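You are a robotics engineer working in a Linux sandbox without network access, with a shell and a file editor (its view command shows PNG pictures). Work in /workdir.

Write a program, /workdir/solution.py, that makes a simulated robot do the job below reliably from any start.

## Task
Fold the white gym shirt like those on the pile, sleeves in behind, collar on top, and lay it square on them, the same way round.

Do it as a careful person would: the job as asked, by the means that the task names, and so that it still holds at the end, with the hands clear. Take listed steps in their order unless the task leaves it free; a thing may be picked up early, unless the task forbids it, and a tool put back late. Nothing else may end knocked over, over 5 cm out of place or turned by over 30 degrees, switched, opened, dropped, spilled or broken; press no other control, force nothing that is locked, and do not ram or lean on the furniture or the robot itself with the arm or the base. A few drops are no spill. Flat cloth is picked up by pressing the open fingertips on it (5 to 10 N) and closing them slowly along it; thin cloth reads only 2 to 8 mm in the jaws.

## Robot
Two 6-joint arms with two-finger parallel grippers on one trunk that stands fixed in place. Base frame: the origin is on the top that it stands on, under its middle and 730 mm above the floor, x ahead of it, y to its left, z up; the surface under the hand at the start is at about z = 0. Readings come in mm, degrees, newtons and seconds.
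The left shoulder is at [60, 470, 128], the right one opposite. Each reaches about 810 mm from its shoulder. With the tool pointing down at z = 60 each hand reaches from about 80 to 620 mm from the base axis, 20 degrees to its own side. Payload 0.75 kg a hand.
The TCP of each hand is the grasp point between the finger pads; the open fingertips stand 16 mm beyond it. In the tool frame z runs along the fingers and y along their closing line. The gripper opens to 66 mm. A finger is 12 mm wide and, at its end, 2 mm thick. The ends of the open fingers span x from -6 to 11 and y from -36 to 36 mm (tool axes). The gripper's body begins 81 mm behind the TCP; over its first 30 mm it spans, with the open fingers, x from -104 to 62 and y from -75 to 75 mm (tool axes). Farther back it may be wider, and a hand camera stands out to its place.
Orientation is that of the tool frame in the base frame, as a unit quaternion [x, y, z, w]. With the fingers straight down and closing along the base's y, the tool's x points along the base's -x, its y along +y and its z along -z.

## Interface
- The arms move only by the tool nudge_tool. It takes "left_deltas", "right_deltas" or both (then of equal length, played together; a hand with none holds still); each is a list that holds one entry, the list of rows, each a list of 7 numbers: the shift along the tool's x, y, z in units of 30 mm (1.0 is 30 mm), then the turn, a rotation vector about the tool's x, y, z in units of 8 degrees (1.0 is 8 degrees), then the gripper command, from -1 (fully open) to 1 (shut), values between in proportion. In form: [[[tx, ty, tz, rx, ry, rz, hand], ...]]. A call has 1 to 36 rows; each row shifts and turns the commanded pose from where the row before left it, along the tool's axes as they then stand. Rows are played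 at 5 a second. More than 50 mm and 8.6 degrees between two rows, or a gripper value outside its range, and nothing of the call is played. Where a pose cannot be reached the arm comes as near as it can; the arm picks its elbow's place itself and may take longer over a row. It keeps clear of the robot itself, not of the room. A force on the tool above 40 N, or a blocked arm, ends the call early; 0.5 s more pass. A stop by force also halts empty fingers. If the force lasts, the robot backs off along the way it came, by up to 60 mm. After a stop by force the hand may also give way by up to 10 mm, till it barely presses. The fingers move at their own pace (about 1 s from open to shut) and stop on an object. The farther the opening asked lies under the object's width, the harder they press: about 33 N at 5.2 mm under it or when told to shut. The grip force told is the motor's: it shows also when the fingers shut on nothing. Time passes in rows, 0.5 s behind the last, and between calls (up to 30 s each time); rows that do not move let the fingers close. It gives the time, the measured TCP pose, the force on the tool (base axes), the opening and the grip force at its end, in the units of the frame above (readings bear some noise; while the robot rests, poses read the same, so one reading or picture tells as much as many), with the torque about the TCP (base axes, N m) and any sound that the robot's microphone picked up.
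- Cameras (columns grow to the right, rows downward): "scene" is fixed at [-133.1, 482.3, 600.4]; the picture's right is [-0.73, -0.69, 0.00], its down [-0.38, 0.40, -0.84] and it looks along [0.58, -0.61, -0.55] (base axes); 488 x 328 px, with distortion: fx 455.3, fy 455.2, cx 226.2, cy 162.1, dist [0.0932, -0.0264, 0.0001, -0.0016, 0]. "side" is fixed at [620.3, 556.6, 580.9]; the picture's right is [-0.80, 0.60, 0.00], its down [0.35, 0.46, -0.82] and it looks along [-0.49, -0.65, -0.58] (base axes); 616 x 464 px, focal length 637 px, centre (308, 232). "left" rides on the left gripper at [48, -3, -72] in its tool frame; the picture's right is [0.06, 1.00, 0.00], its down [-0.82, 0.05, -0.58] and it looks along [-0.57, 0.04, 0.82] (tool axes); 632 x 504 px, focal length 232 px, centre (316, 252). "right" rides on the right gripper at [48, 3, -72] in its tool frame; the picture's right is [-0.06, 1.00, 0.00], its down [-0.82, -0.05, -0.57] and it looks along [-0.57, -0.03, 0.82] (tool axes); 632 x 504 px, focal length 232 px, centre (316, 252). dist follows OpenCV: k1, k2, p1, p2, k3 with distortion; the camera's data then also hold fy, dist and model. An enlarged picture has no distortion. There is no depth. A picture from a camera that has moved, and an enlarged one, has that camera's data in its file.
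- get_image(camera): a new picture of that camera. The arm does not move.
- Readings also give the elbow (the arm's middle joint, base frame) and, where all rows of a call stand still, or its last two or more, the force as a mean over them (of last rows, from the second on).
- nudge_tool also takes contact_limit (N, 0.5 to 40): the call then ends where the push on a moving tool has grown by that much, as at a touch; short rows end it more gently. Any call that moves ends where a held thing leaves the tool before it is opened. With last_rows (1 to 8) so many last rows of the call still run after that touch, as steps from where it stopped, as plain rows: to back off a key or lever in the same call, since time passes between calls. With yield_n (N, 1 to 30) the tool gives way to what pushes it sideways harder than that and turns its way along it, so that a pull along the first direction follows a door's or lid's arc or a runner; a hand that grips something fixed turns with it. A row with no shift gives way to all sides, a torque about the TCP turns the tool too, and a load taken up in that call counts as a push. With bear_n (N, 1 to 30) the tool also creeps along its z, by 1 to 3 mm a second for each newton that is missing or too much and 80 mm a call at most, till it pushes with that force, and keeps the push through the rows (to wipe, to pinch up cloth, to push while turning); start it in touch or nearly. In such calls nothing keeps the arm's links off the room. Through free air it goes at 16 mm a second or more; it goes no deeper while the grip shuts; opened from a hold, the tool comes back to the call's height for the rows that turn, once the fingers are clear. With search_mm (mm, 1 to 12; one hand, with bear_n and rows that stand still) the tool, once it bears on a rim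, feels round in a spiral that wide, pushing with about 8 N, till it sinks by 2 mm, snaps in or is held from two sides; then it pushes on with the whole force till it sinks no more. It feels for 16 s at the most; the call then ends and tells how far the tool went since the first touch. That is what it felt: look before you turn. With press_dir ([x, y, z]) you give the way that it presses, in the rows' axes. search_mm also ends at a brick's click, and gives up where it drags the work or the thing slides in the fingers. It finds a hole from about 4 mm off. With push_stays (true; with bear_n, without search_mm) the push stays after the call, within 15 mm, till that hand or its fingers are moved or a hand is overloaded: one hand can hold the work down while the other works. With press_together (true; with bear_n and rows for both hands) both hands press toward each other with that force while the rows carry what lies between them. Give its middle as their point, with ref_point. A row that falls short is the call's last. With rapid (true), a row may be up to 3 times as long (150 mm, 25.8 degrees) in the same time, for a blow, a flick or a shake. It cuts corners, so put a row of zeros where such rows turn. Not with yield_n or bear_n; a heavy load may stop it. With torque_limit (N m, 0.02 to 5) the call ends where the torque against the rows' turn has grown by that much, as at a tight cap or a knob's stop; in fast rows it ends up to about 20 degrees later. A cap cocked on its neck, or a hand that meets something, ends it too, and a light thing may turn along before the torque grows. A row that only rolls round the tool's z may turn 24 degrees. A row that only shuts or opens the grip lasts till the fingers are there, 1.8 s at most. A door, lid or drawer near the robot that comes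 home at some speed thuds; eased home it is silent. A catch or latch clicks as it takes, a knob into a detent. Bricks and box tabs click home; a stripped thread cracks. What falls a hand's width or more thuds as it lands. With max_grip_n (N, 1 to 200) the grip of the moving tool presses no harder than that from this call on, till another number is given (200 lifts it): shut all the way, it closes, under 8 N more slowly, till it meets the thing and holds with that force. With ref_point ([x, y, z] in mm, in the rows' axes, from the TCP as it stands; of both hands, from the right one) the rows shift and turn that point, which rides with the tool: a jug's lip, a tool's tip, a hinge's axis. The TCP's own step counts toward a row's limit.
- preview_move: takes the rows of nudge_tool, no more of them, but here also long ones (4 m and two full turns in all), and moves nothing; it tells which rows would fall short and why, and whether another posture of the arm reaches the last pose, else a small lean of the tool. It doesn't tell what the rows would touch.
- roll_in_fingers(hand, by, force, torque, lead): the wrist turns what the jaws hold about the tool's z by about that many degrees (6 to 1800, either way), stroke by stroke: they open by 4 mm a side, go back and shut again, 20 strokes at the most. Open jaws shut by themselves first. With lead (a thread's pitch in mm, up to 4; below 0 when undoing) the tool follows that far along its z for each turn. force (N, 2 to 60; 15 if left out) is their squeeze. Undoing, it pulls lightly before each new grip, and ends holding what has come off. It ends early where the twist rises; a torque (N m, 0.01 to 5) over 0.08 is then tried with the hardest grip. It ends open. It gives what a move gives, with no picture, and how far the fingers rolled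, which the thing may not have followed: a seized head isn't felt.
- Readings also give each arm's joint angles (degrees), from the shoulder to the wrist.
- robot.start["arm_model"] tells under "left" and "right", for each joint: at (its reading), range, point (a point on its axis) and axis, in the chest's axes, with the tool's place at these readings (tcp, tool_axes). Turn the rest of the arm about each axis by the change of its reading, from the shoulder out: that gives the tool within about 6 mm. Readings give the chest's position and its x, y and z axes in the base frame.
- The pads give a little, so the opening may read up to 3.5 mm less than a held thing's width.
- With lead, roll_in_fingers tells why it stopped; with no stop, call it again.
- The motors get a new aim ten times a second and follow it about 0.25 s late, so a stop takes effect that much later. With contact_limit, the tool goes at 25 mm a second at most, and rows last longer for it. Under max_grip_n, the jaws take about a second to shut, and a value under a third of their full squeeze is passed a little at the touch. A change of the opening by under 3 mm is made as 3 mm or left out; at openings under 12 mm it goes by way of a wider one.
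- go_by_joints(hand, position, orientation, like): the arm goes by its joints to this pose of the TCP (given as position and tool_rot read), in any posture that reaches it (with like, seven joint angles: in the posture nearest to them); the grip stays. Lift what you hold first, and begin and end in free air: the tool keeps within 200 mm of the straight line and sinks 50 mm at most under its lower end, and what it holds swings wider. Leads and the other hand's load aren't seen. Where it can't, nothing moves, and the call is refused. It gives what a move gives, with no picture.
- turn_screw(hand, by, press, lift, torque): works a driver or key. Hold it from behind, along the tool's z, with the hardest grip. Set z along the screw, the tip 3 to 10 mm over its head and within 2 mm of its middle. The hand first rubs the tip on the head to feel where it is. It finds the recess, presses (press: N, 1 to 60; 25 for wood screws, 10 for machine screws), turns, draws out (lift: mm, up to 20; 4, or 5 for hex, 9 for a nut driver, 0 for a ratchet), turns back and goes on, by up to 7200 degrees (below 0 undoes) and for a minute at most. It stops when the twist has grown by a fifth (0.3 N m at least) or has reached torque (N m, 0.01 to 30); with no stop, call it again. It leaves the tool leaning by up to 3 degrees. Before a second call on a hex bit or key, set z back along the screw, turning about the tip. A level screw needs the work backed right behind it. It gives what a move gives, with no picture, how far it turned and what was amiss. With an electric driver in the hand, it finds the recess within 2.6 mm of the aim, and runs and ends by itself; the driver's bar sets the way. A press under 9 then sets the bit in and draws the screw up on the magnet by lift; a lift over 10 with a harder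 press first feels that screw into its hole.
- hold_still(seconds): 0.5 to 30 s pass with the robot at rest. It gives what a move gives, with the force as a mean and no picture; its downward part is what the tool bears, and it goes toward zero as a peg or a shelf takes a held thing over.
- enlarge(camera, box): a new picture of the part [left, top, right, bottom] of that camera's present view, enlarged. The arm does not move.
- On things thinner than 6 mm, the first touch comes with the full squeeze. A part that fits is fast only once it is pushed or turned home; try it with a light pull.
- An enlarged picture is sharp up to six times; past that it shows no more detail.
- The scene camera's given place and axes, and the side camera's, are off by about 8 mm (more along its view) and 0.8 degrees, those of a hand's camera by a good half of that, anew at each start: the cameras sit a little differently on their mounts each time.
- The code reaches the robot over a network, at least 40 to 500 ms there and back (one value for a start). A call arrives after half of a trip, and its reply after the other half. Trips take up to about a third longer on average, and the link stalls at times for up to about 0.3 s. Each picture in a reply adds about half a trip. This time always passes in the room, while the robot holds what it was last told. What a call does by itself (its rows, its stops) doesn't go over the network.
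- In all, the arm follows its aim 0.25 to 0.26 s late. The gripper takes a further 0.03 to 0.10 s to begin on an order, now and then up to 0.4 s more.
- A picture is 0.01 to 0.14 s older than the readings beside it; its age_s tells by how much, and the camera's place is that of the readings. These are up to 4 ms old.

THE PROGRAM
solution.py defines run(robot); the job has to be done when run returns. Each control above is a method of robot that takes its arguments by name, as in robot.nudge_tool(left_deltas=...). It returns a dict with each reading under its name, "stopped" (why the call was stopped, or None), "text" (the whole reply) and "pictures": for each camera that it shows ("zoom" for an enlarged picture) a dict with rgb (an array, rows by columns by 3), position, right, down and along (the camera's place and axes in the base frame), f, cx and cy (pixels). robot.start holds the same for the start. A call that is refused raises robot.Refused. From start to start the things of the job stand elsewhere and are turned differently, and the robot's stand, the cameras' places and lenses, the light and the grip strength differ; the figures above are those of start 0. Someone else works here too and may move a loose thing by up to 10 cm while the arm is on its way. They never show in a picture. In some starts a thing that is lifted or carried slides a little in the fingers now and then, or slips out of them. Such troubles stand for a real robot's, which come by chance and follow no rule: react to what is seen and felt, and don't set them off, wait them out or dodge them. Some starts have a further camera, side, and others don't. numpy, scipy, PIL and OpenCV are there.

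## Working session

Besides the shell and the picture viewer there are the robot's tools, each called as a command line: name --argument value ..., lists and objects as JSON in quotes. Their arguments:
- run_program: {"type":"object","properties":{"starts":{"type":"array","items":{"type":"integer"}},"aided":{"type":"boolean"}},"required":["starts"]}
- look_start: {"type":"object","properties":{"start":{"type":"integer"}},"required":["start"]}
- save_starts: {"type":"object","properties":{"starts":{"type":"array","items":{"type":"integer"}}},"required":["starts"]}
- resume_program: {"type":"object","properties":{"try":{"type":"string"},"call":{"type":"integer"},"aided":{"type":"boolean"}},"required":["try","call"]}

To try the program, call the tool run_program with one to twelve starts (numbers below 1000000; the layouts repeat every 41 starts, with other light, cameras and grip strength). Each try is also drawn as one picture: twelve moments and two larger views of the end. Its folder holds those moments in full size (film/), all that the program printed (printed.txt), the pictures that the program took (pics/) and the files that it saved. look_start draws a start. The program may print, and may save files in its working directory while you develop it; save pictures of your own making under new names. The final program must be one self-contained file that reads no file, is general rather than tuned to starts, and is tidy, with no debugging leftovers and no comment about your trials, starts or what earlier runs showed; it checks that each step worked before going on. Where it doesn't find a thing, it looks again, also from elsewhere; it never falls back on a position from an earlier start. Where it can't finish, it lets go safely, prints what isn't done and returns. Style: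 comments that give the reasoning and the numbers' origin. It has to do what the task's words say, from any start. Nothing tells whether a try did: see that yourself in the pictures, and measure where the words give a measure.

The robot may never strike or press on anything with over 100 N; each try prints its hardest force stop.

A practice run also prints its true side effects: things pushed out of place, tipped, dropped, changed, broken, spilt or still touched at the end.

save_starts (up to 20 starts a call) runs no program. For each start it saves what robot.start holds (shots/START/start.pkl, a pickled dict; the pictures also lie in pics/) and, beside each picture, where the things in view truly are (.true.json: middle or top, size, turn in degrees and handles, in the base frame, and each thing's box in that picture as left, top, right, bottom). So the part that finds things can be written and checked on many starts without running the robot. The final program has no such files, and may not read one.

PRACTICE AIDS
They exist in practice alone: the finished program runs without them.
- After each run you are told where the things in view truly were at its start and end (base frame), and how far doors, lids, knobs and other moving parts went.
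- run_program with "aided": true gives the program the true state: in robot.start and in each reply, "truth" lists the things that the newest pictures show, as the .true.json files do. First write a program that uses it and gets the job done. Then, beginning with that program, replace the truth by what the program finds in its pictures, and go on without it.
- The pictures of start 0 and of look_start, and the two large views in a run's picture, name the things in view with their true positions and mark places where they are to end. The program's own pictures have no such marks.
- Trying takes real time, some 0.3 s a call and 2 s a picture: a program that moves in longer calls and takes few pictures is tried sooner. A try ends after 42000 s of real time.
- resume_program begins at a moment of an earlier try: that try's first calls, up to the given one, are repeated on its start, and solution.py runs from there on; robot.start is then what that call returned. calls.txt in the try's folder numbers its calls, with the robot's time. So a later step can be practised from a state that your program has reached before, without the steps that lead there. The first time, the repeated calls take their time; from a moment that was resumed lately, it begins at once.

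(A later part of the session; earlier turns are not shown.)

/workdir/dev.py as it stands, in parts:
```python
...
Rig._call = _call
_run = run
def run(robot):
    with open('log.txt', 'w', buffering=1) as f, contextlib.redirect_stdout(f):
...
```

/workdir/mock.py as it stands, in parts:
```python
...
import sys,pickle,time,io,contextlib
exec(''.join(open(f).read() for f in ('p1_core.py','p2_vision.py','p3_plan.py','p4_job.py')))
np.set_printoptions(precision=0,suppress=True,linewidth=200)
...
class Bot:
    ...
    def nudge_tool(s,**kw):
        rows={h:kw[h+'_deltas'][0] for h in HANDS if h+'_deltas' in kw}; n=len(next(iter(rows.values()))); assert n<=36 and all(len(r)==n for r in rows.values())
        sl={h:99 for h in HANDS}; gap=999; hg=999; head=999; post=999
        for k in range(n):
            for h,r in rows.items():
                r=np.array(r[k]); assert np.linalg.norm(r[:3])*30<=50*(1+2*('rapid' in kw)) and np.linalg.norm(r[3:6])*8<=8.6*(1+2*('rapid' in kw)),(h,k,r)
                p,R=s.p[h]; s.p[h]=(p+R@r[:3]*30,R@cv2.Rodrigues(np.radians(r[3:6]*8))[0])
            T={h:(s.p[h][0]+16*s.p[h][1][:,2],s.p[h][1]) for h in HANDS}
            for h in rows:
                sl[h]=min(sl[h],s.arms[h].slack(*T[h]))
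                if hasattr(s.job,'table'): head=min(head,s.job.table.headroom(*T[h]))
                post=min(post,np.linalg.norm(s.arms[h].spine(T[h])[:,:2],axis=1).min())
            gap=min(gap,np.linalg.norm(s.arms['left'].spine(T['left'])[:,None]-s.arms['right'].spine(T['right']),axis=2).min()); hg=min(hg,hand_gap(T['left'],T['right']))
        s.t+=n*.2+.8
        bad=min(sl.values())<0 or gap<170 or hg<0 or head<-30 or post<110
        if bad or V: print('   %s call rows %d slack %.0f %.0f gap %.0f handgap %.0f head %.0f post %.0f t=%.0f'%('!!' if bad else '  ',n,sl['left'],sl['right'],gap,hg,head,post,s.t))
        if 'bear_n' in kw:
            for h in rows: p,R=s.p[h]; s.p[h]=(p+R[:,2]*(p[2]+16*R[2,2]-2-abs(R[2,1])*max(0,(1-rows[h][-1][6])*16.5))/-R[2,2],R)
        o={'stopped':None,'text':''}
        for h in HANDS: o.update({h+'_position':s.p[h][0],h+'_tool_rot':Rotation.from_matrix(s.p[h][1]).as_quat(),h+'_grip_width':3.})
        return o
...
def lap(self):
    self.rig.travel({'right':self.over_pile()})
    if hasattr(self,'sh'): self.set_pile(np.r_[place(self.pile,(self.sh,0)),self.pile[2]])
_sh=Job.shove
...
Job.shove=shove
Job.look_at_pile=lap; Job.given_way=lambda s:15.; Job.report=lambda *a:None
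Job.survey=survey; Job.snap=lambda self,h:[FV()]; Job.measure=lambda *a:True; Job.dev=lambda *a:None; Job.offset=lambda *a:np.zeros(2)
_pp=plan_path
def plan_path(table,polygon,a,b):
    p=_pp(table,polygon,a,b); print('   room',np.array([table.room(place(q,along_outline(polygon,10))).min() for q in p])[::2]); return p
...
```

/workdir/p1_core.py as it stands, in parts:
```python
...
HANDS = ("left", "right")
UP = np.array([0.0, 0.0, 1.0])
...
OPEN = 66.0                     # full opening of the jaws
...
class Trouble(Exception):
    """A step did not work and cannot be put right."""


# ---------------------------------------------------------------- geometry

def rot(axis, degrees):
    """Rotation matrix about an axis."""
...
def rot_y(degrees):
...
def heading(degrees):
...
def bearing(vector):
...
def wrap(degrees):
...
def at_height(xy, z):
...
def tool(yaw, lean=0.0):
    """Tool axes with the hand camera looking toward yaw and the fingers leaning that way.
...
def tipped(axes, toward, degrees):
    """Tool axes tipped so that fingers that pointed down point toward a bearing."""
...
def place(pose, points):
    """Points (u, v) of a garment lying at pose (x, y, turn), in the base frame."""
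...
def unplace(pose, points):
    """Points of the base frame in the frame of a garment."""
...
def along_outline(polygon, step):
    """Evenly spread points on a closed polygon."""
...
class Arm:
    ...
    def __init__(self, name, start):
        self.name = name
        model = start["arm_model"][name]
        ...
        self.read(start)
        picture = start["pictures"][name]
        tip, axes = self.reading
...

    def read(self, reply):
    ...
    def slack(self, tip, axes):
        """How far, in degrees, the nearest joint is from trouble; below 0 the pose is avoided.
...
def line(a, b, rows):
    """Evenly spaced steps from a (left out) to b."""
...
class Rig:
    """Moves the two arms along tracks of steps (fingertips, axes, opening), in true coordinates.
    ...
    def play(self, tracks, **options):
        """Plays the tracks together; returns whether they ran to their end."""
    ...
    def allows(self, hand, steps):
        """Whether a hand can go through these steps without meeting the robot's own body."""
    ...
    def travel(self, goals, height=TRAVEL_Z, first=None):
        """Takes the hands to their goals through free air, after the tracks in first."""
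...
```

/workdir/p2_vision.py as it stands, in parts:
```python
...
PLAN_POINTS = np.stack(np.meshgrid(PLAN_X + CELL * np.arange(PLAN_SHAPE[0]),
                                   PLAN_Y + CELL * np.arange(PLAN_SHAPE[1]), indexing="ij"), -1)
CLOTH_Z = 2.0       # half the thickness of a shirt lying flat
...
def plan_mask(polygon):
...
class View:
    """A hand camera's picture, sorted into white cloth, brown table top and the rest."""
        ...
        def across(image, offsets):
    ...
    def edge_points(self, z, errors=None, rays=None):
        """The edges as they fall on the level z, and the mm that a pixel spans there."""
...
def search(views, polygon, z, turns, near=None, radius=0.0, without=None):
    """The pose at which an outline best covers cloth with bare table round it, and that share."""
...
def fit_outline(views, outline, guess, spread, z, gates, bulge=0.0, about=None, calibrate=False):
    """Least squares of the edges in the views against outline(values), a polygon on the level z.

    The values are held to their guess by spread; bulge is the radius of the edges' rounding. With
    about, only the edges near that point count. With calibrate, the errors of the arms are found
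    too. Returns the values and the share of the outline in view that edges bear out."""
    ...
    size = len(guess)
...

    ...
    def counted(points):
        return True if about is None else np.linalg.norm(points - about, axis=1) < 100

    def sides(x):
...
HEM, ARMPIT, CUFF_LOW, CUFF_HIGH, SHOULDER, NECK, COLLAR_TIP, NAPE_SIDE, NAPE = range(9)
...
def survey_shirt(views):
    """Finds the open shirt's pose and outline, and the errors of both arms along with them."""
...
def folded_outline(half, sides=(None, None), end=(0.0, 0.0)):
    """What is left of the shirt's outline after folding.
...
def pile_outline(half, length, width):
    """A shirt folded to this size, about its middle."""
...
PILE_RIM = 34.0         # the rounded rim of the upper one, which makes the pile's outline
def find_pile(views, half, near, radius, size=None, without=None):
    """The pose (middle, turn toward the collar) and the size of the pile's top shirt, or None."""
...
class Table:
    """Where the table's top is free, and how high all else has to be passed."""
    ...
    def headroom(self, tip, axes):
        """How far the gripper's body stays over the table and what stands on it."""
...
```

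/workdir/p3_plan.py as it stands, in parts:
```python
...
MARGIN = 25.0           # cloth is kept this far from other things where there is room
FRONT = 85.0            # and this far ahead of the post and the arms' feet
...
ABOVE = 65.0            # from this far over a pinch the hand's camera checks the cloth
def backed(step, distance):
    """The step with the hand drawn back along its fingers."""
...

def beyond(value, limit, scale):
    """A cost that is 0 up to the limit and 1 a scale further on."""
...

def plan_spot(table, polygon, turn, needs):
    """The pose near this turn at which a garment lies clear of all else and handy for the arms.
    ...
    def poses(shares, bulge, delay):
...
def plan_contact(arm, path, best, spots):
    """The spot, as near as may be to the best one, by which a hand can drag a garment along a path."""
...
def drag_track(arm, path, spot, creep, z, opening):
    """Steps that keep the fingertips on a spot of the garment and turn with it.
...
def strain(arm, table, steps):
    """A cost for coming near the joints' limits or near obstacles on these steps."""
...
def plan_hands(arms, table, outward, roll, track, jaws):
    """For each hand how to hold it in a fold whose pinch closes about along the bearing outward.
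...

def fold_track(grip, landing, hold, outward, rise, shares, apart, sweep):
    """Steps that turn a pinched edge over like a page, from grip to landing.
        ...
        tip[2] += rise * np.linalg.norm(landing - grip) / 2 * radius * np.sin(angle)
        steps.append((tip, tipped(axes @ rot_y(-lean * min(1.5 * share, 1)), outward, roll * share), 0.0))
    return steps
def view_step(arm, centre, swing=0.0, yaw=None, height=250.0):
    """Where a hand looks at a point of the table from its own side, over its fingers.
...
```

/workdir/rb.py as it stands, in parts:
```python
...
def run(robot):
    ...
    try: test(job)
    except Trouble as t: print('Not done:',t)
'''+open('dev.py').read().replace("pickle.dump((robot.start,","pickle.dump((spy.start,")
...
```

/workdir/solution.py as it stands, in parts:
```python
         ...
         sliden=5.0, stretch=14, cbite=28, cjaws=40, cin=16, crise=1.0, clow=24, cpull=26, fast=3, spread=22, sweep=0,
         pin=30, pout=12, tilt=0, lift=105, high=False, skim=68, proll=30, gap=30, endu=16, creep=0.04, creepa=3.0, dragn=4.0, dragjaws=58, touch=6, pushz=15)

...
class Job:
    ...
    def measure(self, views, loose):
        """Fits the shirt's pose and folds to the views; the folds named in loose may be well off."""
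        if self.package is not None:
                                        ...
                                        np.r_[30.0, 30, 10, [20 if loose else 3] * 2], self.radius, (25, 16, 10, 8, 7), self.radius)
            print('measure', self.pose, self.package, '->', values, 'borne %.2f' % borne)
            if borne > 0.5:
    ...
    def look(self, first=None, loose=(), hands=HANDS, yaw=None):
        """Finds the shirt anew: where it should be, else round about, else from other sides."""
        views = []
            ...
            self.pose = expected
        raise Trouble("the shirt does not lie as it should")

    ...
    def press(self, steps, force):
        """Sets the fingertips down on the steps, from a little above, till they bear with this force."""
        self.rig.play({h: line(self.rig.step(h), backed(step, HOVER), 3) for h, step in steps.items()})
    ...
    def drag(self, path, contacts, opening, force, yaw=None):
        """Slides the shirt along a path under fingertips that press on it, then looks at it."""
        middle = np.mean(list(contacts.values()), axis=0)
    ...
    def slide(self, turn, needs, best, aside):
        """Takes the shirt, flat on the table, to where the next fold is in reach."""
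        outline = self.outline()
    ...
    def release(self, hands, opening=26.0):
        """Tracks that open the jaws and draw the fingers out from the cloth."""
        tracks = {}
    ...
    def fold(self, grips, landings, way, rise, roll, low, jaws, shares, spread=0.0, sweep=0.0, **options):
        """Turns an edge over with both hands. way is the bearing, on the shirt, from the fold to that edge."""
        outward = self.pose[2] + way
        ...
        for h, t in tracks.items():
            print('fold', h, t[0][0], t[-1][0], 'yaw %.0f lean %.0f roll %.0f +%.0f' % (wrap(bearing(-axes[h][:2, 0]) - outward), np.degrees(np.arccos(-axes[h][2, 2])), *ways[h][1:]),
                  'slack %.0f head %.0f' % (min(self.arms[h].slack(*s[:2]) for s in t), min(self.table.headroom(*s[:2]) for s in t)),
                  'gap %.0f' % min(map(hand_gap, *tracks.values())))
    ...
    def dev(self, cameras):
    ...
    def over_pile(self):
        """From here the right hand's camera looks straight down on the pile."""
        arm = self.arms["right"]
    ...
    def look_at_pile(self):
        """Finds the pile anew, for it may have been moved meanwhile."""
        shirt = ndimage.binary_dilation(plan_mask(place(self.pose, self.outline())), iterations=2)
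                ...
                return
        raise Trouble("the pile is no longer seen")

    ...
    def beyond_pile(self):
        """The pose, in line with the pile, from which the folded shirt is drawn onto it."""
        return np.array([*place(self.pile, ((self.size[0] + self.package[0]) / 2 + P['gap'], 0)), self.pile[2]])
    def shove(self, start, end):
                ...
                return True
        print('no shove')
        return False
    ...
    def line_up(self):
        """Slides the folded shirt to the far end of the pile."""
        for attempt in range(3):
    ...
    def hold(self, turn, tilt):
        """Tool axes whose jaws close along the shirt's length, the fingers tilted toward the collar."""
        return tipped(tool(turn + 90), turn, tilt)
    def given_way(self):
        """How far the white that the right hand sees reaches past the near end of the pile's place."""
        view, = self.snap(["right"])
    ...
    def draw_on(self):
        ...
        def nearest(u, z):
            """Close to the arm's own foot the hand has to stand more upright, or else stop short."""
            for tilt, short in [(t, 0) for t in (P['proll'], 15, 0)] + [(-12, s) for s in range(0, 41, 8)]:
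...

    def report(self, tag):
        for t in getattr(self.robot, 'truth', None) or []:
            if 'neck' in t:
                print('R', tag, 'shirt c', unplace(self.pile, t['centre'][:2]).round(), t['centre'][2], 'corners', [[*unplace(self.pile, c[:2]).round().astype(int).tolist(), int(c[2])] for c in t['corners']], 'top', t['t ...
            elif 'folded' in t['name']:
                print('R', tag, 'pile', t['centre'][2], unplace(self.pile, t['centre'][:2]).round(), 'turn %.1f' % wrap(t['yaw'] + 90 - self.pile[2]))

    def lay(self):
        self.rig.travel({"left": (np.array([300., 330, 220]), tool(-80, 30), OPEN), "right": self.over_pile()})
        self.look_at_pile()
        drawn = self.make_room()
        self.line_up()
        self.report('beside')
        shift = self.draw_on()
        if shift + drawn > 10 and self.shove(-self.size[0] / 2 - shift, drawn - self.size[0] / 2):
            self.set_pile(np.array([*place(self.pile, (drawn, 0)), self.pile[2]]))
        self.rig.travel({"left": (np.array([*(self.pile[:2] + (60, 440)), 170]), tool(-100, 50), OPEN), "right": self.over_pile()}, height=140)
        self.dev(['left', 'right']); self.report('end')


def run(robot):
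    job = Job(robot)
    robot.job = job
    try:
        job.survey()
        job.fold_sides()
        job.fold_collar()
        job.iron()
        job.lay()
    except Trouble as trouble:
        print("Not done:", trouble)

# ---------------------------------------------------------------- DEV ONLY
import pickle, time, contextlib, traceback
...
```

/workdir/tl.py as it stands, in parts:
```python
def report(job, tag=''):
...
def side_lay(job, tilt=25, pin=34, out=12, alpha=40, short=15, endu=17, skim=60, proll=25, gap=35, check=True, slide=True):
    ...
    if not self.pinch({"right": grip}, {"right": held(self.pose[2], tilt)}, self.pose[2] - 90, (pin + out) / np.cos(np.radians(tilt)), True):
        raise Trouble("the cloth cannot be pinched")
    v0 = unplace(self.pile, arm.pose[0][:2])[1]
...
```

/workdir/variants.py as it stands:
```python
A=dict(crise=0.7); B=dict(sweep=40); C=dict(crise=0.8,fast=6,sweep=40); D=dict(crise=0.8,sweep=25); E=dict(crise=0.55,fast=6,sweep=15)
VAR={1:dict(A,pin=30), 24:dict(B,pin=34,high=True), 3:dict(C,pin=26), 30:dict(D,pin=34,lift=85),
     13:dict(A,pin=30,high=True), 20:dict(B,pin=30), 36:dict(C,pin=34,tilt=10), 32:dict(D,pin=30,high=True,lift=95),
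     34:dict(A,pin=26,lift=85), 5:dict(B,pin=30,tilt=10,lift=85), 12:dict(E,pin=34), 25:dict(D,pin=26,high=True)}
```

```bash
cd /workdir && python3 - <<'EOF'
s=open('p3_plan.py').read()
a=s.index('def plan_spot'); b=s.index('def plan_path')
s=s[:a]+'''def plan_spot(table, polygon, now, turn, needs):
    """The pose near this turn at which a garment lies clear of all else and handy for the arms.

    Each need (point of the garment, point of the base frame, least, most) bounds a distance.
    Returns None if the pose it has now is nearly as good."""
    rim = along_outline(polygon, 25.0)

    def cost(origins, extra):
        turned = (0, 0, turn + extra)
        room = table.room(origins[:, None] + place(turned, rim)).min(1)
        total = (extra / 10) ** 2 + beyond(-room, -MARGIN, 15) + beyond(-room, -MARGIN / 2, 3)
        total += beyond(-(origins[:, 0] + place(turned, rim)[:, 0].min()), -FRONT, 10)
        for point, centre, least, most in needs:
            distance = np.linalg.norm(origins + place(turned, point) - centre[:2], axis=1)
            total += beyond(distance, most, 30) + beyond(-distance, -least, 20)
        return total

    origins = PLAN_POINTS[40:190:2, 120:260:2].reshape(-1, 2)
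    costs = {extra: cost(origins, extra) for extra in range(-30, 31, 5)}
    extra = min(costs, key=lambda e: costs[e].min())
    best = np.array([*origins[costs[extra].argmin()], turn + extra])
    if cost(now[None, :2], wrap(now[2] - turn))[0] < costs[extra].min() + 4 or farthest(polygon, now, best) < 25:
        return None
    return best


'''+s[b:]
s=s.replace('''def plan_spot(''','''def farthest(polygon, a, b):
    """The longest way that a corner of an outline goes between two poses."""
    return np.linalg.norm(place(a, polygon) - place(b, polygon), axis=1).max()


def plan_spot(''',1)
s=s.replace("        steps.append((tip, tipped(axes @ rot_y(-lean * min(1.5 * share, 1)), outward, roll * share), 0.0))",
"        steps.append((tip, tipped(axes @ rot_y(-lean * min(1.5 * share, 1)), outward, roll * share - dip * (1 - share)), 0.0))")
s=s.replace("shares, apart, sweep):","shares, apart, sweep, dip):")
open('p3_plan.py','w').write(s)

s=open('p1_core.py').read()
s=s.replace('''    """A step did not work and cannot be put right."""
''','''    """A step did not work and cannot be put right."""


class Again(Exception):
    """A step did not work, but the shirt has been found anew and the step can be begun again."""
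''')
open('p1_core.py','w').write(s)
EOF
cat > p4_job.py <<'EOF'


# ---------------------------------------------------------------- the job

P = dict(out=8, jaws=42, force=7.0, roll=35, rise=0.9, slack=0.08, slack2=0.05, low=14, allow=0, sallow=20, tipout=3, tipu=11, hemu=18, dip=0,
         sliden=5.0, stretch=14, cbite=28, cjaws=40, cin=16, crise=0.55, clow=24, cpull=52, crows=14, spread=22, sweep=0,
         pin=30, pout=12, tilt=0, lift=85, skim=68, proll=30, gap=30, endu=11, creep=0.04, creepa=3.0, dragn=4.0, dragjaws=58, touch=6, pinv=0)

# Fingertips, yaw and lean for the first pictures: they cover the table from several sides, and
# move every joint enough to tell its error.
SURVEY = [{"left": ((230, 260, 330), -30, 12), "right": ((250, -320, 330), 0, 0)},
          {"left": ((380, 330, 280), -90, 10), "right": ((330, -230, 320), -80, 0)},
          {"left": ((320, 300, 320), 50, 5), "right": ((300, -350, 300), 60, 8)},
          {"left": ((400, 330, 250), -20, 10), "right": ((230, -130, 330), 30, 15)},
          {"left": ((190, 350, 220), -60, 0), "right": ((380, -60, 200), 90, 12)},
          {"left": ((330, 170, 170), -10, 5), "right": ((260, -140, 190), 30, 10)}]
REST = {"left": ((300, 330, 220), -30, 10), "right": ((300, -330, 260), 30, 5)}

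HOVER = 10.0            # pressing begins this far over the cloth, which covers the arm's errors
PRESS_ROWS = 5          # at 16 mm/s the hand closes that gap within these rows
PINCHED, HELD = 1.5, 0.7    # cloth reads 2 mm or more in the jaws, less under a pull; empty jaws read 0


def open_hand(tip, yaw, lean):
    return np.array(tip, float), tool(yaw, lean), OPEN


class Job:
    def __init__(self, robot):
        self.robot, self.rig = robot, Rig(robot)
        self.arms = self.rig.arms
        self.sides, self.end, self.package = [None, None], (0.0, 0.0), None
        self.radius = CLOTH_Z       # of the shirt's edges: half its thickness
        self.looked_twice = False
        self.drawn = 0.0            # how far the pile has been drawn toward the robot

    def persist(self, step, *args):
        """Does a step, beginning it again where the shirt was moved meanwhile or slipped from a hand."""
        for _ in range(5):
            try:
                return step(*args)
            except Again as again:
                reason = again
                print('AGAIN', again)
        raise Trouble(reason)

    # ------------------------------------------------------------ looking

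    def snap(self, hands):
        return [View(self.robot.get_image(camera=h)["pictures"][h], self.arms[h]) for h in hands]

    def survey(self):
        """Finds the table, the shirt and the pile; failing that, it looks again from other sides."""
        for swing in (0, 20, -20):
            views = []
            for stop in SURVEY:
                self.rig.travel({h: open_hand(tip, yaw + swing, lean) for h, (tip, yaw, lean) in stop.items()})
                views += self.snap(HANDS)
            shirt = survey_shirt(views)
            if shirt is not None:
                self.pose, self.half = shirt
                self.table = Table(views, [arm.shoulder for arm in self.arms.values()])
                pile = find_pile(views, self.half, self.arms["right"].shoulder[:2], 600,
                                 without=self.covered() | ~self.table.top)
                if pile is not None:
                    self.size = pile[1]
                    self.set_pile(pile[0])
                    print('survey', self.pose, self.pile, self.size, 'far', self.table.far)
                    return
            for arm in self.arms.values():
                arm.errors = np.zeros(12)
        raise Trouble("the open shirt and the pile are not both seen")

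    def outline(self):
        if self.package is not None:
            return pile_outline(self.half, *self.package)
        return folded_outline(self.half, self.sides, self.end)

    def covered(self):
        """The cells of the plan that the shirt takes up."""
        return ndimage.binary_dilation(plan_mask(place(self.pose, self.outline())), iterations=2)

    def middle(self):
        outline = self.outline()
        return place(self.pose, (outline.min(0) + outline.max(0)) / 2)

    def measure(self, views, loose):
        """Fits the shirt's pose and folds to the views; the folds named in loose may be well off."""
        if self.package is not None:
            values, borne = fit_outline(views, lambda p: place(p, pile_outline(self.half, *p[3:])), np.r_[self.pose, self.package],
                                        np.r_[30.0, 30, 10, [20 if loose else 3] * 2], self.radius, (25, 16, 10, 8, 7), self.radius)
            print('measure', self.pose, self.package, '->', values, 'borne %.2f' % borne)
            if borne > 0.5:
                self.pose, self.package = values[:3], values[3:]
            return borne > 0.5
        folded = [k for k in (0, 1) if self.sides[k] is not None]

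        def unpack(values):
            return [values[5 + 2 * k:][:2] if k in folded else None for k in (0, 1)], values[3:5]

        guess = np.concatenate([self.pose, self.end] + [(0, 0) if s is None else s for s in self.sides])
        spread = np.repeat([30.0, 10.0] + [20.0 if name in loose else 3.0 for name in ("end", 0, 1)], [2, 1, 2, 2, 2])
        values, borne = fit_outline(views, lambda p: place(p, folded_outline(self.half, *unpack(p))), guess, spread,
                                    self.radius, (25, 16, 10, 7, 6), self.radius)
        print('measure', guess, '->', values, 'borne %.2f' % borne)
        if borne < 0.5:
            return False
        self.pose = values[:3]
        self.sides, self.end = unpack(values)
        return True

    def look(self, first=None, loose=(), hands=HANDS, yaw=None):
        """Finds the shirt anew: where it should be, else round about, else from other sides."""
        views = []
        for swing in (0, 25, -25):
            self.rig.travel({h: view_step(self.arms[h], self.middle(), swing * (1 if h == "right" else -1), yaw)
                             for h in hands}, first=first)
            first = None
            views += self.snap(hands)
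            if self.measure(views, loose):
                return
            expected = self.pose
            self.pose, _ = search(views, self.outline(), self.radius, self.pose[2] + np.arange(-40, 41, 5),
                                  self.middle(), 160, self.table.height > 0)
            if self.measure(views, loose):
                return
            self.pose = expected
        raise Trouble("the shirt does not lie as it should")

    def offsets(self, points, radius):
        """How far points of the shirt lie from where they are taken to be, each seen by the hand over it.

        More than the arms' errors explain means that the shirt has been moved: it is then found anew.
        If that does not settle it, the view from afar is trusted."""
        shifts = {}
        for hand, point in points.items():
            spot = place(self.pose, point)
            pose, borne = fit_outline(self.snap([hand]), lambda p: place(p, self.outline()), self.pose,
                                      np.array([10.0, 10, 1]), self.radius, (12, 8, 5, 4), self.radius, (spot, radius))
            print('   hover', hand, place(pose, point) - spot, '%.2f' % borne)
            if borne > 0.5 and np.linalg.norm(place(pose, point) - spot) < 20:
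                shifts[hand] = place(pose, point) - spot
        self.looked_twice = len(shifts) < len(points) and not self.looked_twice
        if self.looked_twice:
            self.look(hands=list(points))
            raise Again("the shirt does not stay where it is seen")
        return {hand: shifts.get(hand, np.zeros(2)) for hand in points}

    def over_pile(self):
        """From here the right hand's camera looks straight down on the pile."""
        steps = [open_hand(at_height(self.pile[:2] + 10 * heading(yaw), 290), yaw, -5) for yaw in self.pile[2] + np.array([90, -90])]
        return min(steps, key=lambda step: strain(self.arms["right"], self.table, [step]))

    def look_at_pile(self):
        """Finds the pile anew, for it may have been moved meanwhile."""
        views = []
        for step in [self.over_pile()] + [view_step(self.arms["right"], self.pile[:2], swing) for swing in (25, -25)]:
            self.rig.travel({"right": step})
            views += self.snap(["right"])
            found = find_pile(views, self.half, self.pile[:2], 160, self.size, self.covered())
            if found is not None:
                pose = found[0]
                # One picture tells the collar's end less surely than the survey did.
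                pose[2] = self.pile[2] + wrap(2 * (pose[2] - self.pile[2])) / 2
                print('pile', self.pile, '->', pose)
                self.set_pile(pose)
                return
        raise Trouble("the pile is no longer seen")

    def set_pile(self, pose):
        self.pile = pose
        self.table.set_pile(place(pose, pile_outline(self.half, *self.size)))

    # ------------------------------------------------------------ handling

    def press(self, steps, force):
        """Sets the fingertips down on the steps, from a little above, till they bear with this force."""
        self.rig.play({h: line(self.rig.step(h), backed(step, HOVER), 3) for h, step in steps.items()})
        for _ in range(4):
            self.rig.play({h: [self.rig.step(h)] * PRESS_ROWS for h in steps}, bear_n=force)
            if all(self.arms[h].pose[0][2] < step[0][2] + 5 for h, step in steps.items()):
                return

    def stroke(self, tracks, force):
        """Presses the fingertips on the first step of each track and draws them along it; returns the way up."""
        self.press({h: track[0] for h, track in tracks.items()}, force)
        self.rig.play({h: [(at_height(tip, self.arms[h].pose[0][2]), axes, opening) for tip, axes, opening in track[1:]]
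                       for h, track in tracks.items()}, bear_n=force)
        return {h: line(self.rig.step(h), backed(self.rig.step(h), 70), 2) for h in tracks}

    def drag(self, path, contacts, opening, force, yaw=None):
        """Slides the shirt along a path under fingertips that press on it, then looks at it."""
        middle = np.mean(list(contacts.values()), axis=0)
        tracks = {h: drag_track(self.arms[h], path, spot, P['stretch'] / 2 * (spot - middle) / (np.linalg.norm(spot - middle) + 1e-6),
                                self.radius, opening) for h, spot in contacts.items()}
        self.rig.travel({h: backed(track[0], ABOVE) for h, track in tracks.items()})
        self.offsets(contacts, 180)
        up = self.stroke(tracks, force)
        self.pose = path[-1]
        self.look(up, hands=list(contacts), yaw=yaw)

    def slide(self, turn, needs, best, aside):
        """Takes the shirt, flat on the table, to where the next fold is in reach."""
        for _ in range(2):
            outline = self.outline()
            goal = plan_spot(self.table, outline, self.pose, turn, needs)
            if goal is None:
                return
            path = plan_path(self.table, outline, self.pose, goal)
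            spots = np.stack(np.meshgrid(np.arange(35, 450, 10.0), np.arange(-aside, aside + 1, 10.0)), -1).reshape(-1, 2)
            spots = spots[[cv2.pointPolygonTest(outline.astype(np.float32), tuple(spot), True) > 28 for spot in spots]]
            contacts = {h: plan_contact(self.arms[h], path, best[h], spots) for h in HANDS}
            print('slide', self.pose, '->', goal, contacts, len(path))
            self.drag(path, contacts, 20.0, P['sliden'])

    def nip(self, steps, outward):
        """Presses the open fingers on the steps and shuts them; returns the hands that came up empty.

        The inner finger stands still while the outer one sweeps the edge up to it, for a finger
        that moved on the cloth would pull the whole shirt along."""
        self.press(steps, P['force'])
        tracks = {}
        for hand in steps:
            tip, axes, opening = self.rig.step(hand)
            print('   outer finger higher by %.1f' % (across(axes, outward)[2] * opening))
            shut = (tip - across(axes, outward) * opening / 2 * (1, 1, -1), axes, 0.0)
            tracks[hand] = line(self.rig.step(hand), shut, 4) + [shut] * 2
        self.rig.play(tracks, bear_n=P['force'])
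        print('PINCH', {h: self.arms[h].width for h in steps})
        empty = [h for h in steps if self.arms[h].width < PINCHED]
        if empty:
            self.rig.play({h: line(self.rig.step(h), backed(self.rig.step(h), 50), 2) for h in empty})
        return empty

    def pinch(self, grips, axes, outward, jaws, sideways=True):
        """Pinches up the cloth just outside the grips (points of the shirt), reaching further out at each miss."""
        hands, shifts = list(grips), None
        for further in (0.0, 6.0, 12.0):
            steps = {}
            for h in hands:
                out = across(axes[h], outward) * (jaws + further) / 2
                steps[h] = (at_height(place(self.pose, grips[h]) + out[:2] - heading(outward) * further / 2,
                                      max(self.radius - abs(out[2]), abs(out[2]))), axes[h], jaws + further)
            self.rig.travel({h: backed(steps[h], ABOVE) for h in hands}, height=30 if further else 80)
            shifts = shifts or self.offsets(grips, 100)
            for h in hands:
                steps[h][0][:2] += shifts[h] if sideways else heading(outward) * (shifts[h] @ heading(outward))
            hands = self.nip(steps, outward)
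            if not hands:
                return
        self.look(self.release(grips), hands=list(grips))
        raise Again("the cloth cannot be pinched")

    def release(self, hands, opening=26.0):
        """Tracks that open the jaws and draw the fingers out from the cloth."""
        tracks = {}
        for hand in hands:
            opened = (*self.rig.step(hand)[:2], opening)
            tracks[hand] = [opened] + line(opened, backed(opened, 55), 3)
        return tracks

    def fold(self, grips, landings, way, rise, roll, low, jaws, rows, spread=0.0, sweep=0.0, dip=0.0):
        """Turns an edge over with both hands. way is the bearing, on the shirt, from the fold to that edge."""
        outward = self.pose[2] + way
        apart = place((0, 0, self.pose[2]), grips["left"] - grips["right"])
        apart /= np.linalg.norm(apart)

        def track(hand, hold, shares):
            return fold_track(at_height(place(self.pose, grips[hand]), CLOTH_Z), at_height(place(self.pose, landings[hand]), low),
                              hold, outward, rise, shares, apart * spread / (2 if hand == "left" else -2), apart * sweep, dip)

        ways = plan_hands(self.arms, self.table, outward, roll, track, jaws)
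        tracks = {h: track(h, ways[h], np.linspace(0, 1, rows + 1)) for h in HANDS}
        axes = {h: tracks[h][0][1] for h in HANDS}
        for h, t in tracks.items():
            print('fold', h, t[0][0], t[-1][0], 'yaw %.0f lean %.0f roll %.0f +%.0f' % (wrap(bearing(-axes[h][:2, 0]) - outward), np.degrees(np.arccos(-axes[h][2, 2])), *ways[h][1:]),
                  'slack %.0f head %.0f' % (min(self.arms[h].slack(*s[:2]) for s in t), min(self.table.headroom(*s[:2]) for s in t)),
                  'gap %.0f' % min(map(hand_gap, *tracks.values())))
        self.pinch(grips, axes, outward, jaws)
        # The last two steps have a call of their own, so that the hands land without lag.
        self.rig.play({h: steps[1:-2] for h, steps in tracks.items()})
        reached = int(np.argmin([np.linalg.norm(step[0] - self.arms["left"].pose[0]) for step in tracks["left"]]))
        if min(arm.width for arm in self.arms.values()) < HELD and reached < 0.6 * rows:
            # A corner that slips before the top of the arc falls back, so the other is laid back too.
            self.rig.play({h: [backed(step, 8 if self.arms[h].width >= HELD else 40) for step in steps[reached::-1]]
                           for h, steps in tracks.items()})
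            self.look(self.release(HANDS))
            raise Again("the cloth slips from the fingers")
        self.rig.play({h: steps[min(reached + 1, rows - 1):] for h, steps in tracks.items()})
        return self.release(HANDS)

    # ------------------------------------------------------------ folding

    def side_grips(self, k):
        sign = (1, -1)[k]
        return {"left": (self.half[CUFF_HIGH] - (P['tipu'], P['jaws'] - P['tipout'])) * (1, sign),
                "right": (self.half[HEM] + (P['hemu'], P['out'] - P['jaws'])) * (1, sign)}

    def fold_side(self, k):
        sign, other, top = (1, -1)[k], self.sides[1 - k], self.half[NAPE, 0]
        needs = [(self.side_grips(j)[h], self.arms[h].shoulder, 240, 550) for j in (0, 1) for h in HANDS if self.sides[j] is None]
        self.slide(90, needs, {"left": (top - 60, 135), "right": (35, -10)}, 200)
        width = self.size[1] + 4
        aim = np.full(2, width / 2) if other is None else width / 2 + (width / 2 - other) / 2
        grips = self.side_grips(k)
        landings = {h: (g[0], sign * (2 * np.interp(g[0], (0, top), aim) + P['sallow' if h == 'left' else 'allow']) - g[1]) for h, g in grips.items()}
        up = self.fold(grips, landings, sign * 90, P['rise'], P['roll'], P['low'], P['jaws'], 12, dip=P['dip'])
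        self.sides[k] = aim
        self.radius += 2.5
        self.look(up, [k])

    def shoulder_grips(self):
        grips = {}
        for hand, k, sign in (("right", 0, 1), ("left", 1, -1)):
            v = self.sides[k][1] - P['cin']
            edge = np.interp(v, self.half[[NECK, SHOULDER], 1], self.half[[NECK, SHOULDER], 0])
            grips[hand] = np.array([edge - P['cbite'], sign * v])
        return grips

    def fold_collar(self):
        top = self.half[COLLAR_TIP, 0]
        needs = []
        for h, g in self.shoulder_grips().items():
            shoulder = self.arms[h].shoulder
            needs += [((46 - P['cpull'], g[1]), shoulder, 240, 620), (g, shoulder, 240, 490), ((top, g[1]), np.zeros(2), 160, 999)]
        self.slide(180, needs, {"left": (top - 45, 0), "right": (60, 0)}, 0)
        grips = self.shoulder_grips()
        tip = np.mean(self.end) - P['cpull']
        landings = {h: (tip + top - g[0], g[1]) for h, g in grips.items()}
        up = self.fold(grips, landings, 0, P['crise'], 0, P['clow'], P['cjaws'], P['crows'], P['spread'], P['sweep'])
        self.pose = np.array([*place(self.pose, (tip + 15 + self.size[0] / 2, (grips["left"][1] + grips["right"][1]) / 2)), wrap(self.pose[2] + 180)])
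        self.package, self.radius = self.size + (5, 10), 12.0
        self.look(up, True)

    def smooth(self):
        tracks = {h: [(at_height(place(self.pose, (50, sign * v)), self.radius), tool(self.pose[2] - sign * 90, 32), 45.0) for v in (52, 60, 68, 76, 84)]
                  for h, sign in (("left", 1), ("right", -1))}
        self.rig.travel({h: backed(t[0], 45) for h, t in tracks.items()}, height=50)
        self.look(self.stroke(tracks, 3.0), True)

    # ------------------------------------------------------------ laying on the pile

    def beyond_pile(self):
        """The pose, in line with the pile, from which the folded shirt is drawn onto it."""
        return np.array([*place(self.pile, ((self.size[0] + self.package[0]) / 2 + P['gap'], 0)), self.pile[2]])

    def shove(self, start, end):
        """Pushes the pile along its length with the open fingertips, which slide on the table.

        start and end give the u of the edge they meet. Returns False if there is no room for that."""
        arm, way = self.arms["right"], np.sign(end - start)
        for run_up, lean, flip in product((28, 16), (20, 10, 0), (1, -1)):
            axes = tool(self.pile[2] + 90 - 90 * way * flip, lean * flip)
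            marks = np.linspace(start - way * run_up, end, int((abs(end - start) + run_up) / 12) + 2)
            track = [(at_height(place(self.pile, (u - way * P['touch'], 0)), 0), axes, OPEN) for u in marks]
            above = (track[0][0] + 45 * UP, axes, OPEN)
            route = self.rig.route("right", self.rig.step("right"), above, 130)
            if strain(arm, self.table, track) < 2 and self.rig.allows("right", route[1:] + track[::len(track) - 1]):
                print('shove', start, end, run_up, lean, flip)
                self.rig.travel({"right": above}, height=130)
                self.stroke({"right": track}, 2.0)
                away = (at_height(place(self.pile, (end - way * (P['touch'] + 14), 0)), 70), axes, OPEN)
                self.rig.play({"right": line(self.rig.step("right"), away, 3)})
                return True
        print('no shove')
        return False

    def make_room(self):
        """Draws the pile nearer if the shirt would not fit between it and the wall."""
        lack = (place(self.beyond_pile(), self.outline())[:, 0].max() - self.table.far) / heading(self.pile[2])[0]
        print('lack', lack)
        before = self.pile
        if lack > 0 and self.shove(self.size[0] / 2 + 10, self.size[0] / 2 - lack - 5):
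            self.look_at_pile()
            self.drawn -= unplace(before, self.pile[:2])[0]

    def line_up(self):
        """Slides the folded shirt to the far end of the pile."""
        for _ in range(4):
            self.look_at_pile()
            self.make_room()
            goal = self.beyond_pile()
            off, skew = goal[:2] - self.pose[:2], wrap(goal[2] - self.pose[2])
            print('beside', unplace((0, 0, goal[2]), -off), -skew)
            along, aside = unplace((0, 0, goal[2]), off)
            if -25 < along < 10 and abs(aside) < 14 and abs(skew) < 6:
                return
            # The fingertips creep on the cloth, so they go a little further than the shirt is to.
            goal += (*off * P['creep'], np.clip(skew, -P['creepa'], P['creepa']))
            path = plan_path(self.table, self.outline(), self.pose, goal)
            spot = plan_contact(self.arms["right"], path, (-10, 0), np.c_[np.arange(-60, 0, 10.0), np.zeros(6)])
            self.drag(path, {"right": spot}, P['dragjaws'], P['dragn'], self.pile[2])

    def hold(self, turn, tilt):
        """Tool axes whose jaws close along the shirt's length, the fingers tilted toward the collar."""
        return tipped(tool(turn + 90), turn, tilt)

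    def given_way(self):
        """How far the white that the right hand sees reaches past the near end of the pile's place."""
        view, = self.snap(["right"])
        frame = (*self.pile[:2], self.pile[2] + 180)
        points = unplace(frame, view.edge_points(PILE_RIM)[0])
        out = unplace(frame, view.edge_points(PILE_RIM, rays=view.rays + view.outward)[0]) - points
        past = points[:, 0] - self.size[0] / 2
        facing = (out[:, 0] > abs(out[:, 1])) & (past > -15) & (past < 70) & (abs(points[:, 1]) < 80)
        print('given', facing.sum(), np.percentile(past[facing], (20, 50, 80)) if facing.any() else '')
        return float(np.median(past[facing])) if facing.sum() > 10 else None

    def draw_on(self):
        arm = self.arms["right"]
        grip = np.array([P['pin'] - self.package[0] / 2, P['pinv']])
        self.pinch({"right": grip}, {"right": self.hold(self.pose[2], P['tilt'])}, self.pose[2] + 180, P['pin'] + P['pout'], False)

        def over(u, z, tilt):
            return at_height(place(self.pile, (u, P['pinv'] + 3)), z), self.hold(self.pile[2], tilt), 0.0

        def pull(*corners):
            track = [self.rig.step("right")]
            for corner in corners:
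                track += line(track[-1], corner, int(np.linalg.norm(corner[0] - track[-1][0]) / 28) + 1)
            self.rig.play({"right": track[1:]})

        def nearest(u, z):
            """Close to the arm's own foot the hand has to stand more upright, or else stop short."""
            for tilt, short in [(t, 0) for t in (P['proll'], 15, 0)] + [(-12, s) for s in range(0, 41, 8)]:
                tried = over(u + short - 6, z - 4, tilt)
                if strain(arm, self.table, [tried]) < 2 and self.rig.allows("right", [tried, backed(tried, 45)]):
                    break
            print('nearest', u, tilt, short)
            return u + short, tilt

        rim, end = self.size[0] / 2, P['endu'] - self.package[0] / 2
        start = unplace(self.pile, arm.pose[0][:2])[0]
        u, tilt = nearest(end - 8, P['skim'])
        pull(over(start - 8, 70, P['tilt']))
        pull(over(start - 25, P['lift'], 15), over(rim - 45, P['lift'], 25), over(rim - 95, P['skim'] + 4, 25), over(end + 35, P['skim'], tilt))
        shift = 0.0
        for short, z in ((12, P['skim']), (0, P['skim'] - 8)):
            shift = max(self.given_way() or shift, 0)
            self.report('pull')
            u, tilt = nearest(end - shift, P['skim'] - 8)
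            pull(over(max(u, end - shift + short), z, tilt))
        self.report('down')
        self.rig.play(self.release(["right"], 30.0))
        return shift

    def lay(self):
        self.rig.travel({"left": open_hand(*REST["left"]), "right": self.over_pile()})
        self.line_up()
        self.report('beside')
        shift = self.draw_on()
        if shift + self.drawn > 12 and self.shove(-self.size[0] / 2 - shift, self.drawn - self.size[0] / 2):
            self.set_pile(np.array([*place(self.pile, (self.drawn, 0)), self.pile[2]]))


def run(robot):
    job = Job(robot)
    robot.job = job
    try:
        job.survey()
        job.persist(job.fold_side, 1)
        job.persist(job.fold_side, 0)
        job.look_at_pile()
        job.persist(job.fold_collar)
        job.smooth()
        job.persist(job.lay)
        job.finish()
    except Trouble as trouble:
        print("Not done:", trouble)
EOF
python3 - <<'EOF'
s=open('/workdir/p3_plan.py').read()
s=s.replace('''def beyond(''','''def across(axes, outward):
    """The jaws' line of closing, from the inner finger to the one that lies toward the bearing outward."""
    return axes[:, 1] * np.sign(axes[:2, 1] @ heading(outward))


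def beyond(''',1)
open('/workdir/p3_plan.py','w').write(s)
s=open('/workdir/p2_vision.py').read()
s=s.replace("np.linalg.norm(points - about, axis=1) < 100","np.linalg.norm(points - about[0], axis=1) < about[1]")
s=s.replace("about, only the edges near that point count.","about (a point and a radius), only the edges there count.")
open('/workdir/p2_vision.py','w').write(s)
s=open('/workdir/dev.py').read()
s=s.replace("_run = run\n",'''def report(self, tag):
    for t in getattr(self.robot, 'truth', None) or []:
        if 'neck' in t:
            print('R', tag, 'shirt c', unplace(self.pile, t['centre'][:2]).round(), t['centre'][2], 'corners', [[*unplace(self.pile, c[:2]).round().astype(int).tolist(), int(c[2])] for c in t['corners']], 'top', t['top_z'], 'neck', unplace(self.pile, t['neck'][:2]).round(), t['neck'][2])
        elif 'folded' in t['name']:
            print('R', tag, 'pile', t['centre'][2], unplace(self.pile, t['centre'][:2]).round(), 'turn %.1f' % wrap(t['yaw'] + 90 - self.pile[2]))
Job.report = report
def finish(self):
    def show(tag, first=None):
        self.rig.travel({"left": (np.array([*(self.pile[:2] + (60, 440)), 170]), tool(-100, 50), OPEN), "right": self.over_pile()}, height=140, first=first)
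        self.snap(HANDS); self.report(tag)
    show('end')
    arm = self.arms['right']
    def hold(u, v, yaws):
        c = [(at_height(place(self.pile, (u, v)), 54), tool(self.pile[2] + y), OPEN) for y in yaws]
        return min(c, key=lambda s: strain(arm, self.table, [s]))
    if P.get('xspread'):
        for v in (-42, 42):
            tip, axes, _ = hold(35, v, (0, 180))
            self.rig.travel({'right': (tip + 50 * UP, axes, 24.0)}, height=110)
            up = self.stroke({'right': [(tip, axes, w) for w in (24., 38., 52., 66., 66., 66.)]}, P['xspread'])
            self.rig.play(up)
        show('spread')
    if P.get('xnudge'):
        du, dv, u0, n = P['xnudge']
        tip, axes, _ = hold(u0, 0, (0, 180) if du else (90, -90))
        self.rig.travel({'right': (tip + 50 * UP, axes, OPEN)}, height=110)
        up = self.stroke({'right': [(tip + at_height(place((0, 0, self.pile[2]), (du * k, dv * k)), 0), axes, OPEN) for k in (0, .25, .5, .75, 1)]}, n)
        self.rig.play(up)
        show('nudged')
Job.finish = finish
_run = run
''')
open('/workdir/dev.py','w').write(s)
s=open('/workdir/mock.py').read()
s=s.replace("Job.offset=lambda *a:np.zeros(2)","Job.offsets=lambda s,p,r:{h:np.zeros(2) for h in p}; Job.finish=lambda s:None")
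s=s.replace("    if hasattr(self,'sh'): self.set_pile(np.r_[place(self.pile,(self.sh,0)),self.pile[2]])","    if hasattr(self,'sh'): self.set_pile(np.r_[place(self.pile,(self.sh,0)),self.pile[2]]); del self.sh")
s=s.replace("Job.given_way=lambda s:15.","Job.given_way=lambda s:5.")
open('/workdir/mock.py','w').write(s)
EOF
echo "VAR={}" > variants.py; timeout 570 python3 mock.py > v/mock.txt 2>&1; grep -E "^==|!!|shove|nearest|Not|Error|Trace|^slide|AGAIN" v/mock.txt | sed -e 's/\([0-9]\.[0-9]\)[0-9]*/\1/g' -e 's/nearest [-0-9.]*/n/' -e 's/^slide.*-> \(\[[^]]*\]\).*/\1/' -e 's/  */ /g' | uniq | tr '\n' '|' | sed 's/==/\n==/g'
```

```text
== 0|[ 340. -112. 90.]|[572. 0. 180.]|n 30 0|
== 1|[ 340. -112. 90.]|[572. 0. 180.]|shove 120.2 83.2 28 20 -1|n 15 0|no shove|
== 2|[ 340. -112. 90.]|[572. 0. 180.]|n 30 0|
== 3|[ 340. -112. 90.]|[580. 0. 180.]|n -12 0|
== 4|[ 340. -112. 90.]|[572. 0. 180.]|n 30 0|
== 5|[ 340. -112. 90.]|[572. 0. 180.]|n 30 0|
== 6|[ 340. -112. 90.]|[572. 0. 180.]|shove 120.5 91.6 28 20 -1|n 15 0|no shove|
== 7|[ 340. -112. 90.]|[572. 0. 180.]|n 30 0|
== 8|[ 340. -112. 90.]|[572. 0. 180.]|n 0 0|
== 9| !! call rows 10 slack 22 -2 gap 375 handgap 211 head 999 post 274 t=3|[ 340. -112. 90.]|[572. 0. 180.]|n 30 0|
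== 10|[340. -96. 90.]|[580. 0. 180.]|n 30 0|
== 11|[ 340. -112. 90.]|[572. 0. 180.]|n 30 0|
== 12|[ 340. -104. 90.]|[572. 0. 180.]|n 30 0|
== 13|[ 340. -112. 90.]|[572. 0. 180.]|n 0 0|
== 14|[ 340. -104. 90.]|[580. 0. 180.]|n 30 0|
== 15| !! call rows 10 slack 22 -4 gap 302 handgap 144 head 999 post 320 t=3|[ 340. -112. 90.]|[572. 0. 180.]|n 30 0|
== 16|[ 340. -112. 90.]|[572. 0. 180.]|n 30 0|
== 17|[ 340. -112. 90.]|[580. 0. 180.]|n 30 0|
== 18|[ 340. -112. 90.]|[572. 0. 180.]|n 30 0|
== 19|[ 340. -112. 90.]|[572. 0. 180.]|n 30 0|
== 20|[ 340. -112. 90.]|[572. 0. 180.]|n -12 32|n -12 24|
== 21|[ 340. -112. 90.]| !! call rows 12 slack 28 22 gap 284 handgap 99 head 119 post 106 t=22| !! call rows 3 slack 28 20 gap 342 handgap 215 head 67 post 109 t=24|[572. 0. 180.]|n 30 0|
== 22|[ 340. -112. 90.]|[572. 0. 180.]|n 0 0|
== 23|[ 340. -112. 90.]|[572. 0. 180.]|n 30 0|
== 24|[ 340. -112. 90.]|[572. 0. 180.]|shove 122.0 101.8 28 10 1|n 30 0|shove -117.0 -101.8 28 20 1|
== 25|[ 340. -112. 90.]| !! call rows 11 slack 17 16 gap 266 handgap 77 head 127 post 108 t=21|[572. 0. 180.]|n 30 0|
== 26|[ 340. -112. 90.]|[580. 0. 180.]|n 30 0|
== 27|[ 340. -112. 90.]|[572. 0. 180.]|n -12 0|n 0 0|
== 28|[ 340. -112. 90.]|[572. 0. 180.]|n 30 0|
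== 29|[ 340. -112. 90.]|[580. 0. 180.]|n 30 0|
== 30|[ 340. -112. 90.]|[572. 0. 180.]|n 30 0|
== 31|[ 340. -112. 90.]|[572. 0. 180.]|n 30 0|
== 32|[348. -80. 90.]|[580. 24. 180.]|n -12 0|
== 33|[ 340. -112. 90.]| !! call rows 12 slack 24 21 gap 266 handgap 82 head 121 post 109 t=22|[572. 0. 180.]|n 30 0|
== 34| !! call rows 10 slack 18 -1 gap 404 handgap 250 head 999 post 321 t=3|[340. -48. 85.]|[452. -40. 90.]|[588. 32. 175.]| !! call rows 3 slack 8 -1 gap 221 handgap 41 head 53 post 430 t=113| !! call rows 5 slack 8 -1 gap 221 handgap 41 head 53 post 430 t=115|n 30 0|
== 35|[ 340. -112. 90.]|[572. 0. 180.]|n 30 0|
== 36|[340. -96. 90.]|[572. 0. 180.]|n 30 0|
== 37|[ 340. -112. 90.]|[572. 0. 180.]|n 30 0|
== 38|[ 340. -112. 90.]|[572. 0. 180.]|n 30 0|
== 39|[ 340. -112. 90.]|[572. 0. 180.]|n 30 0|
```

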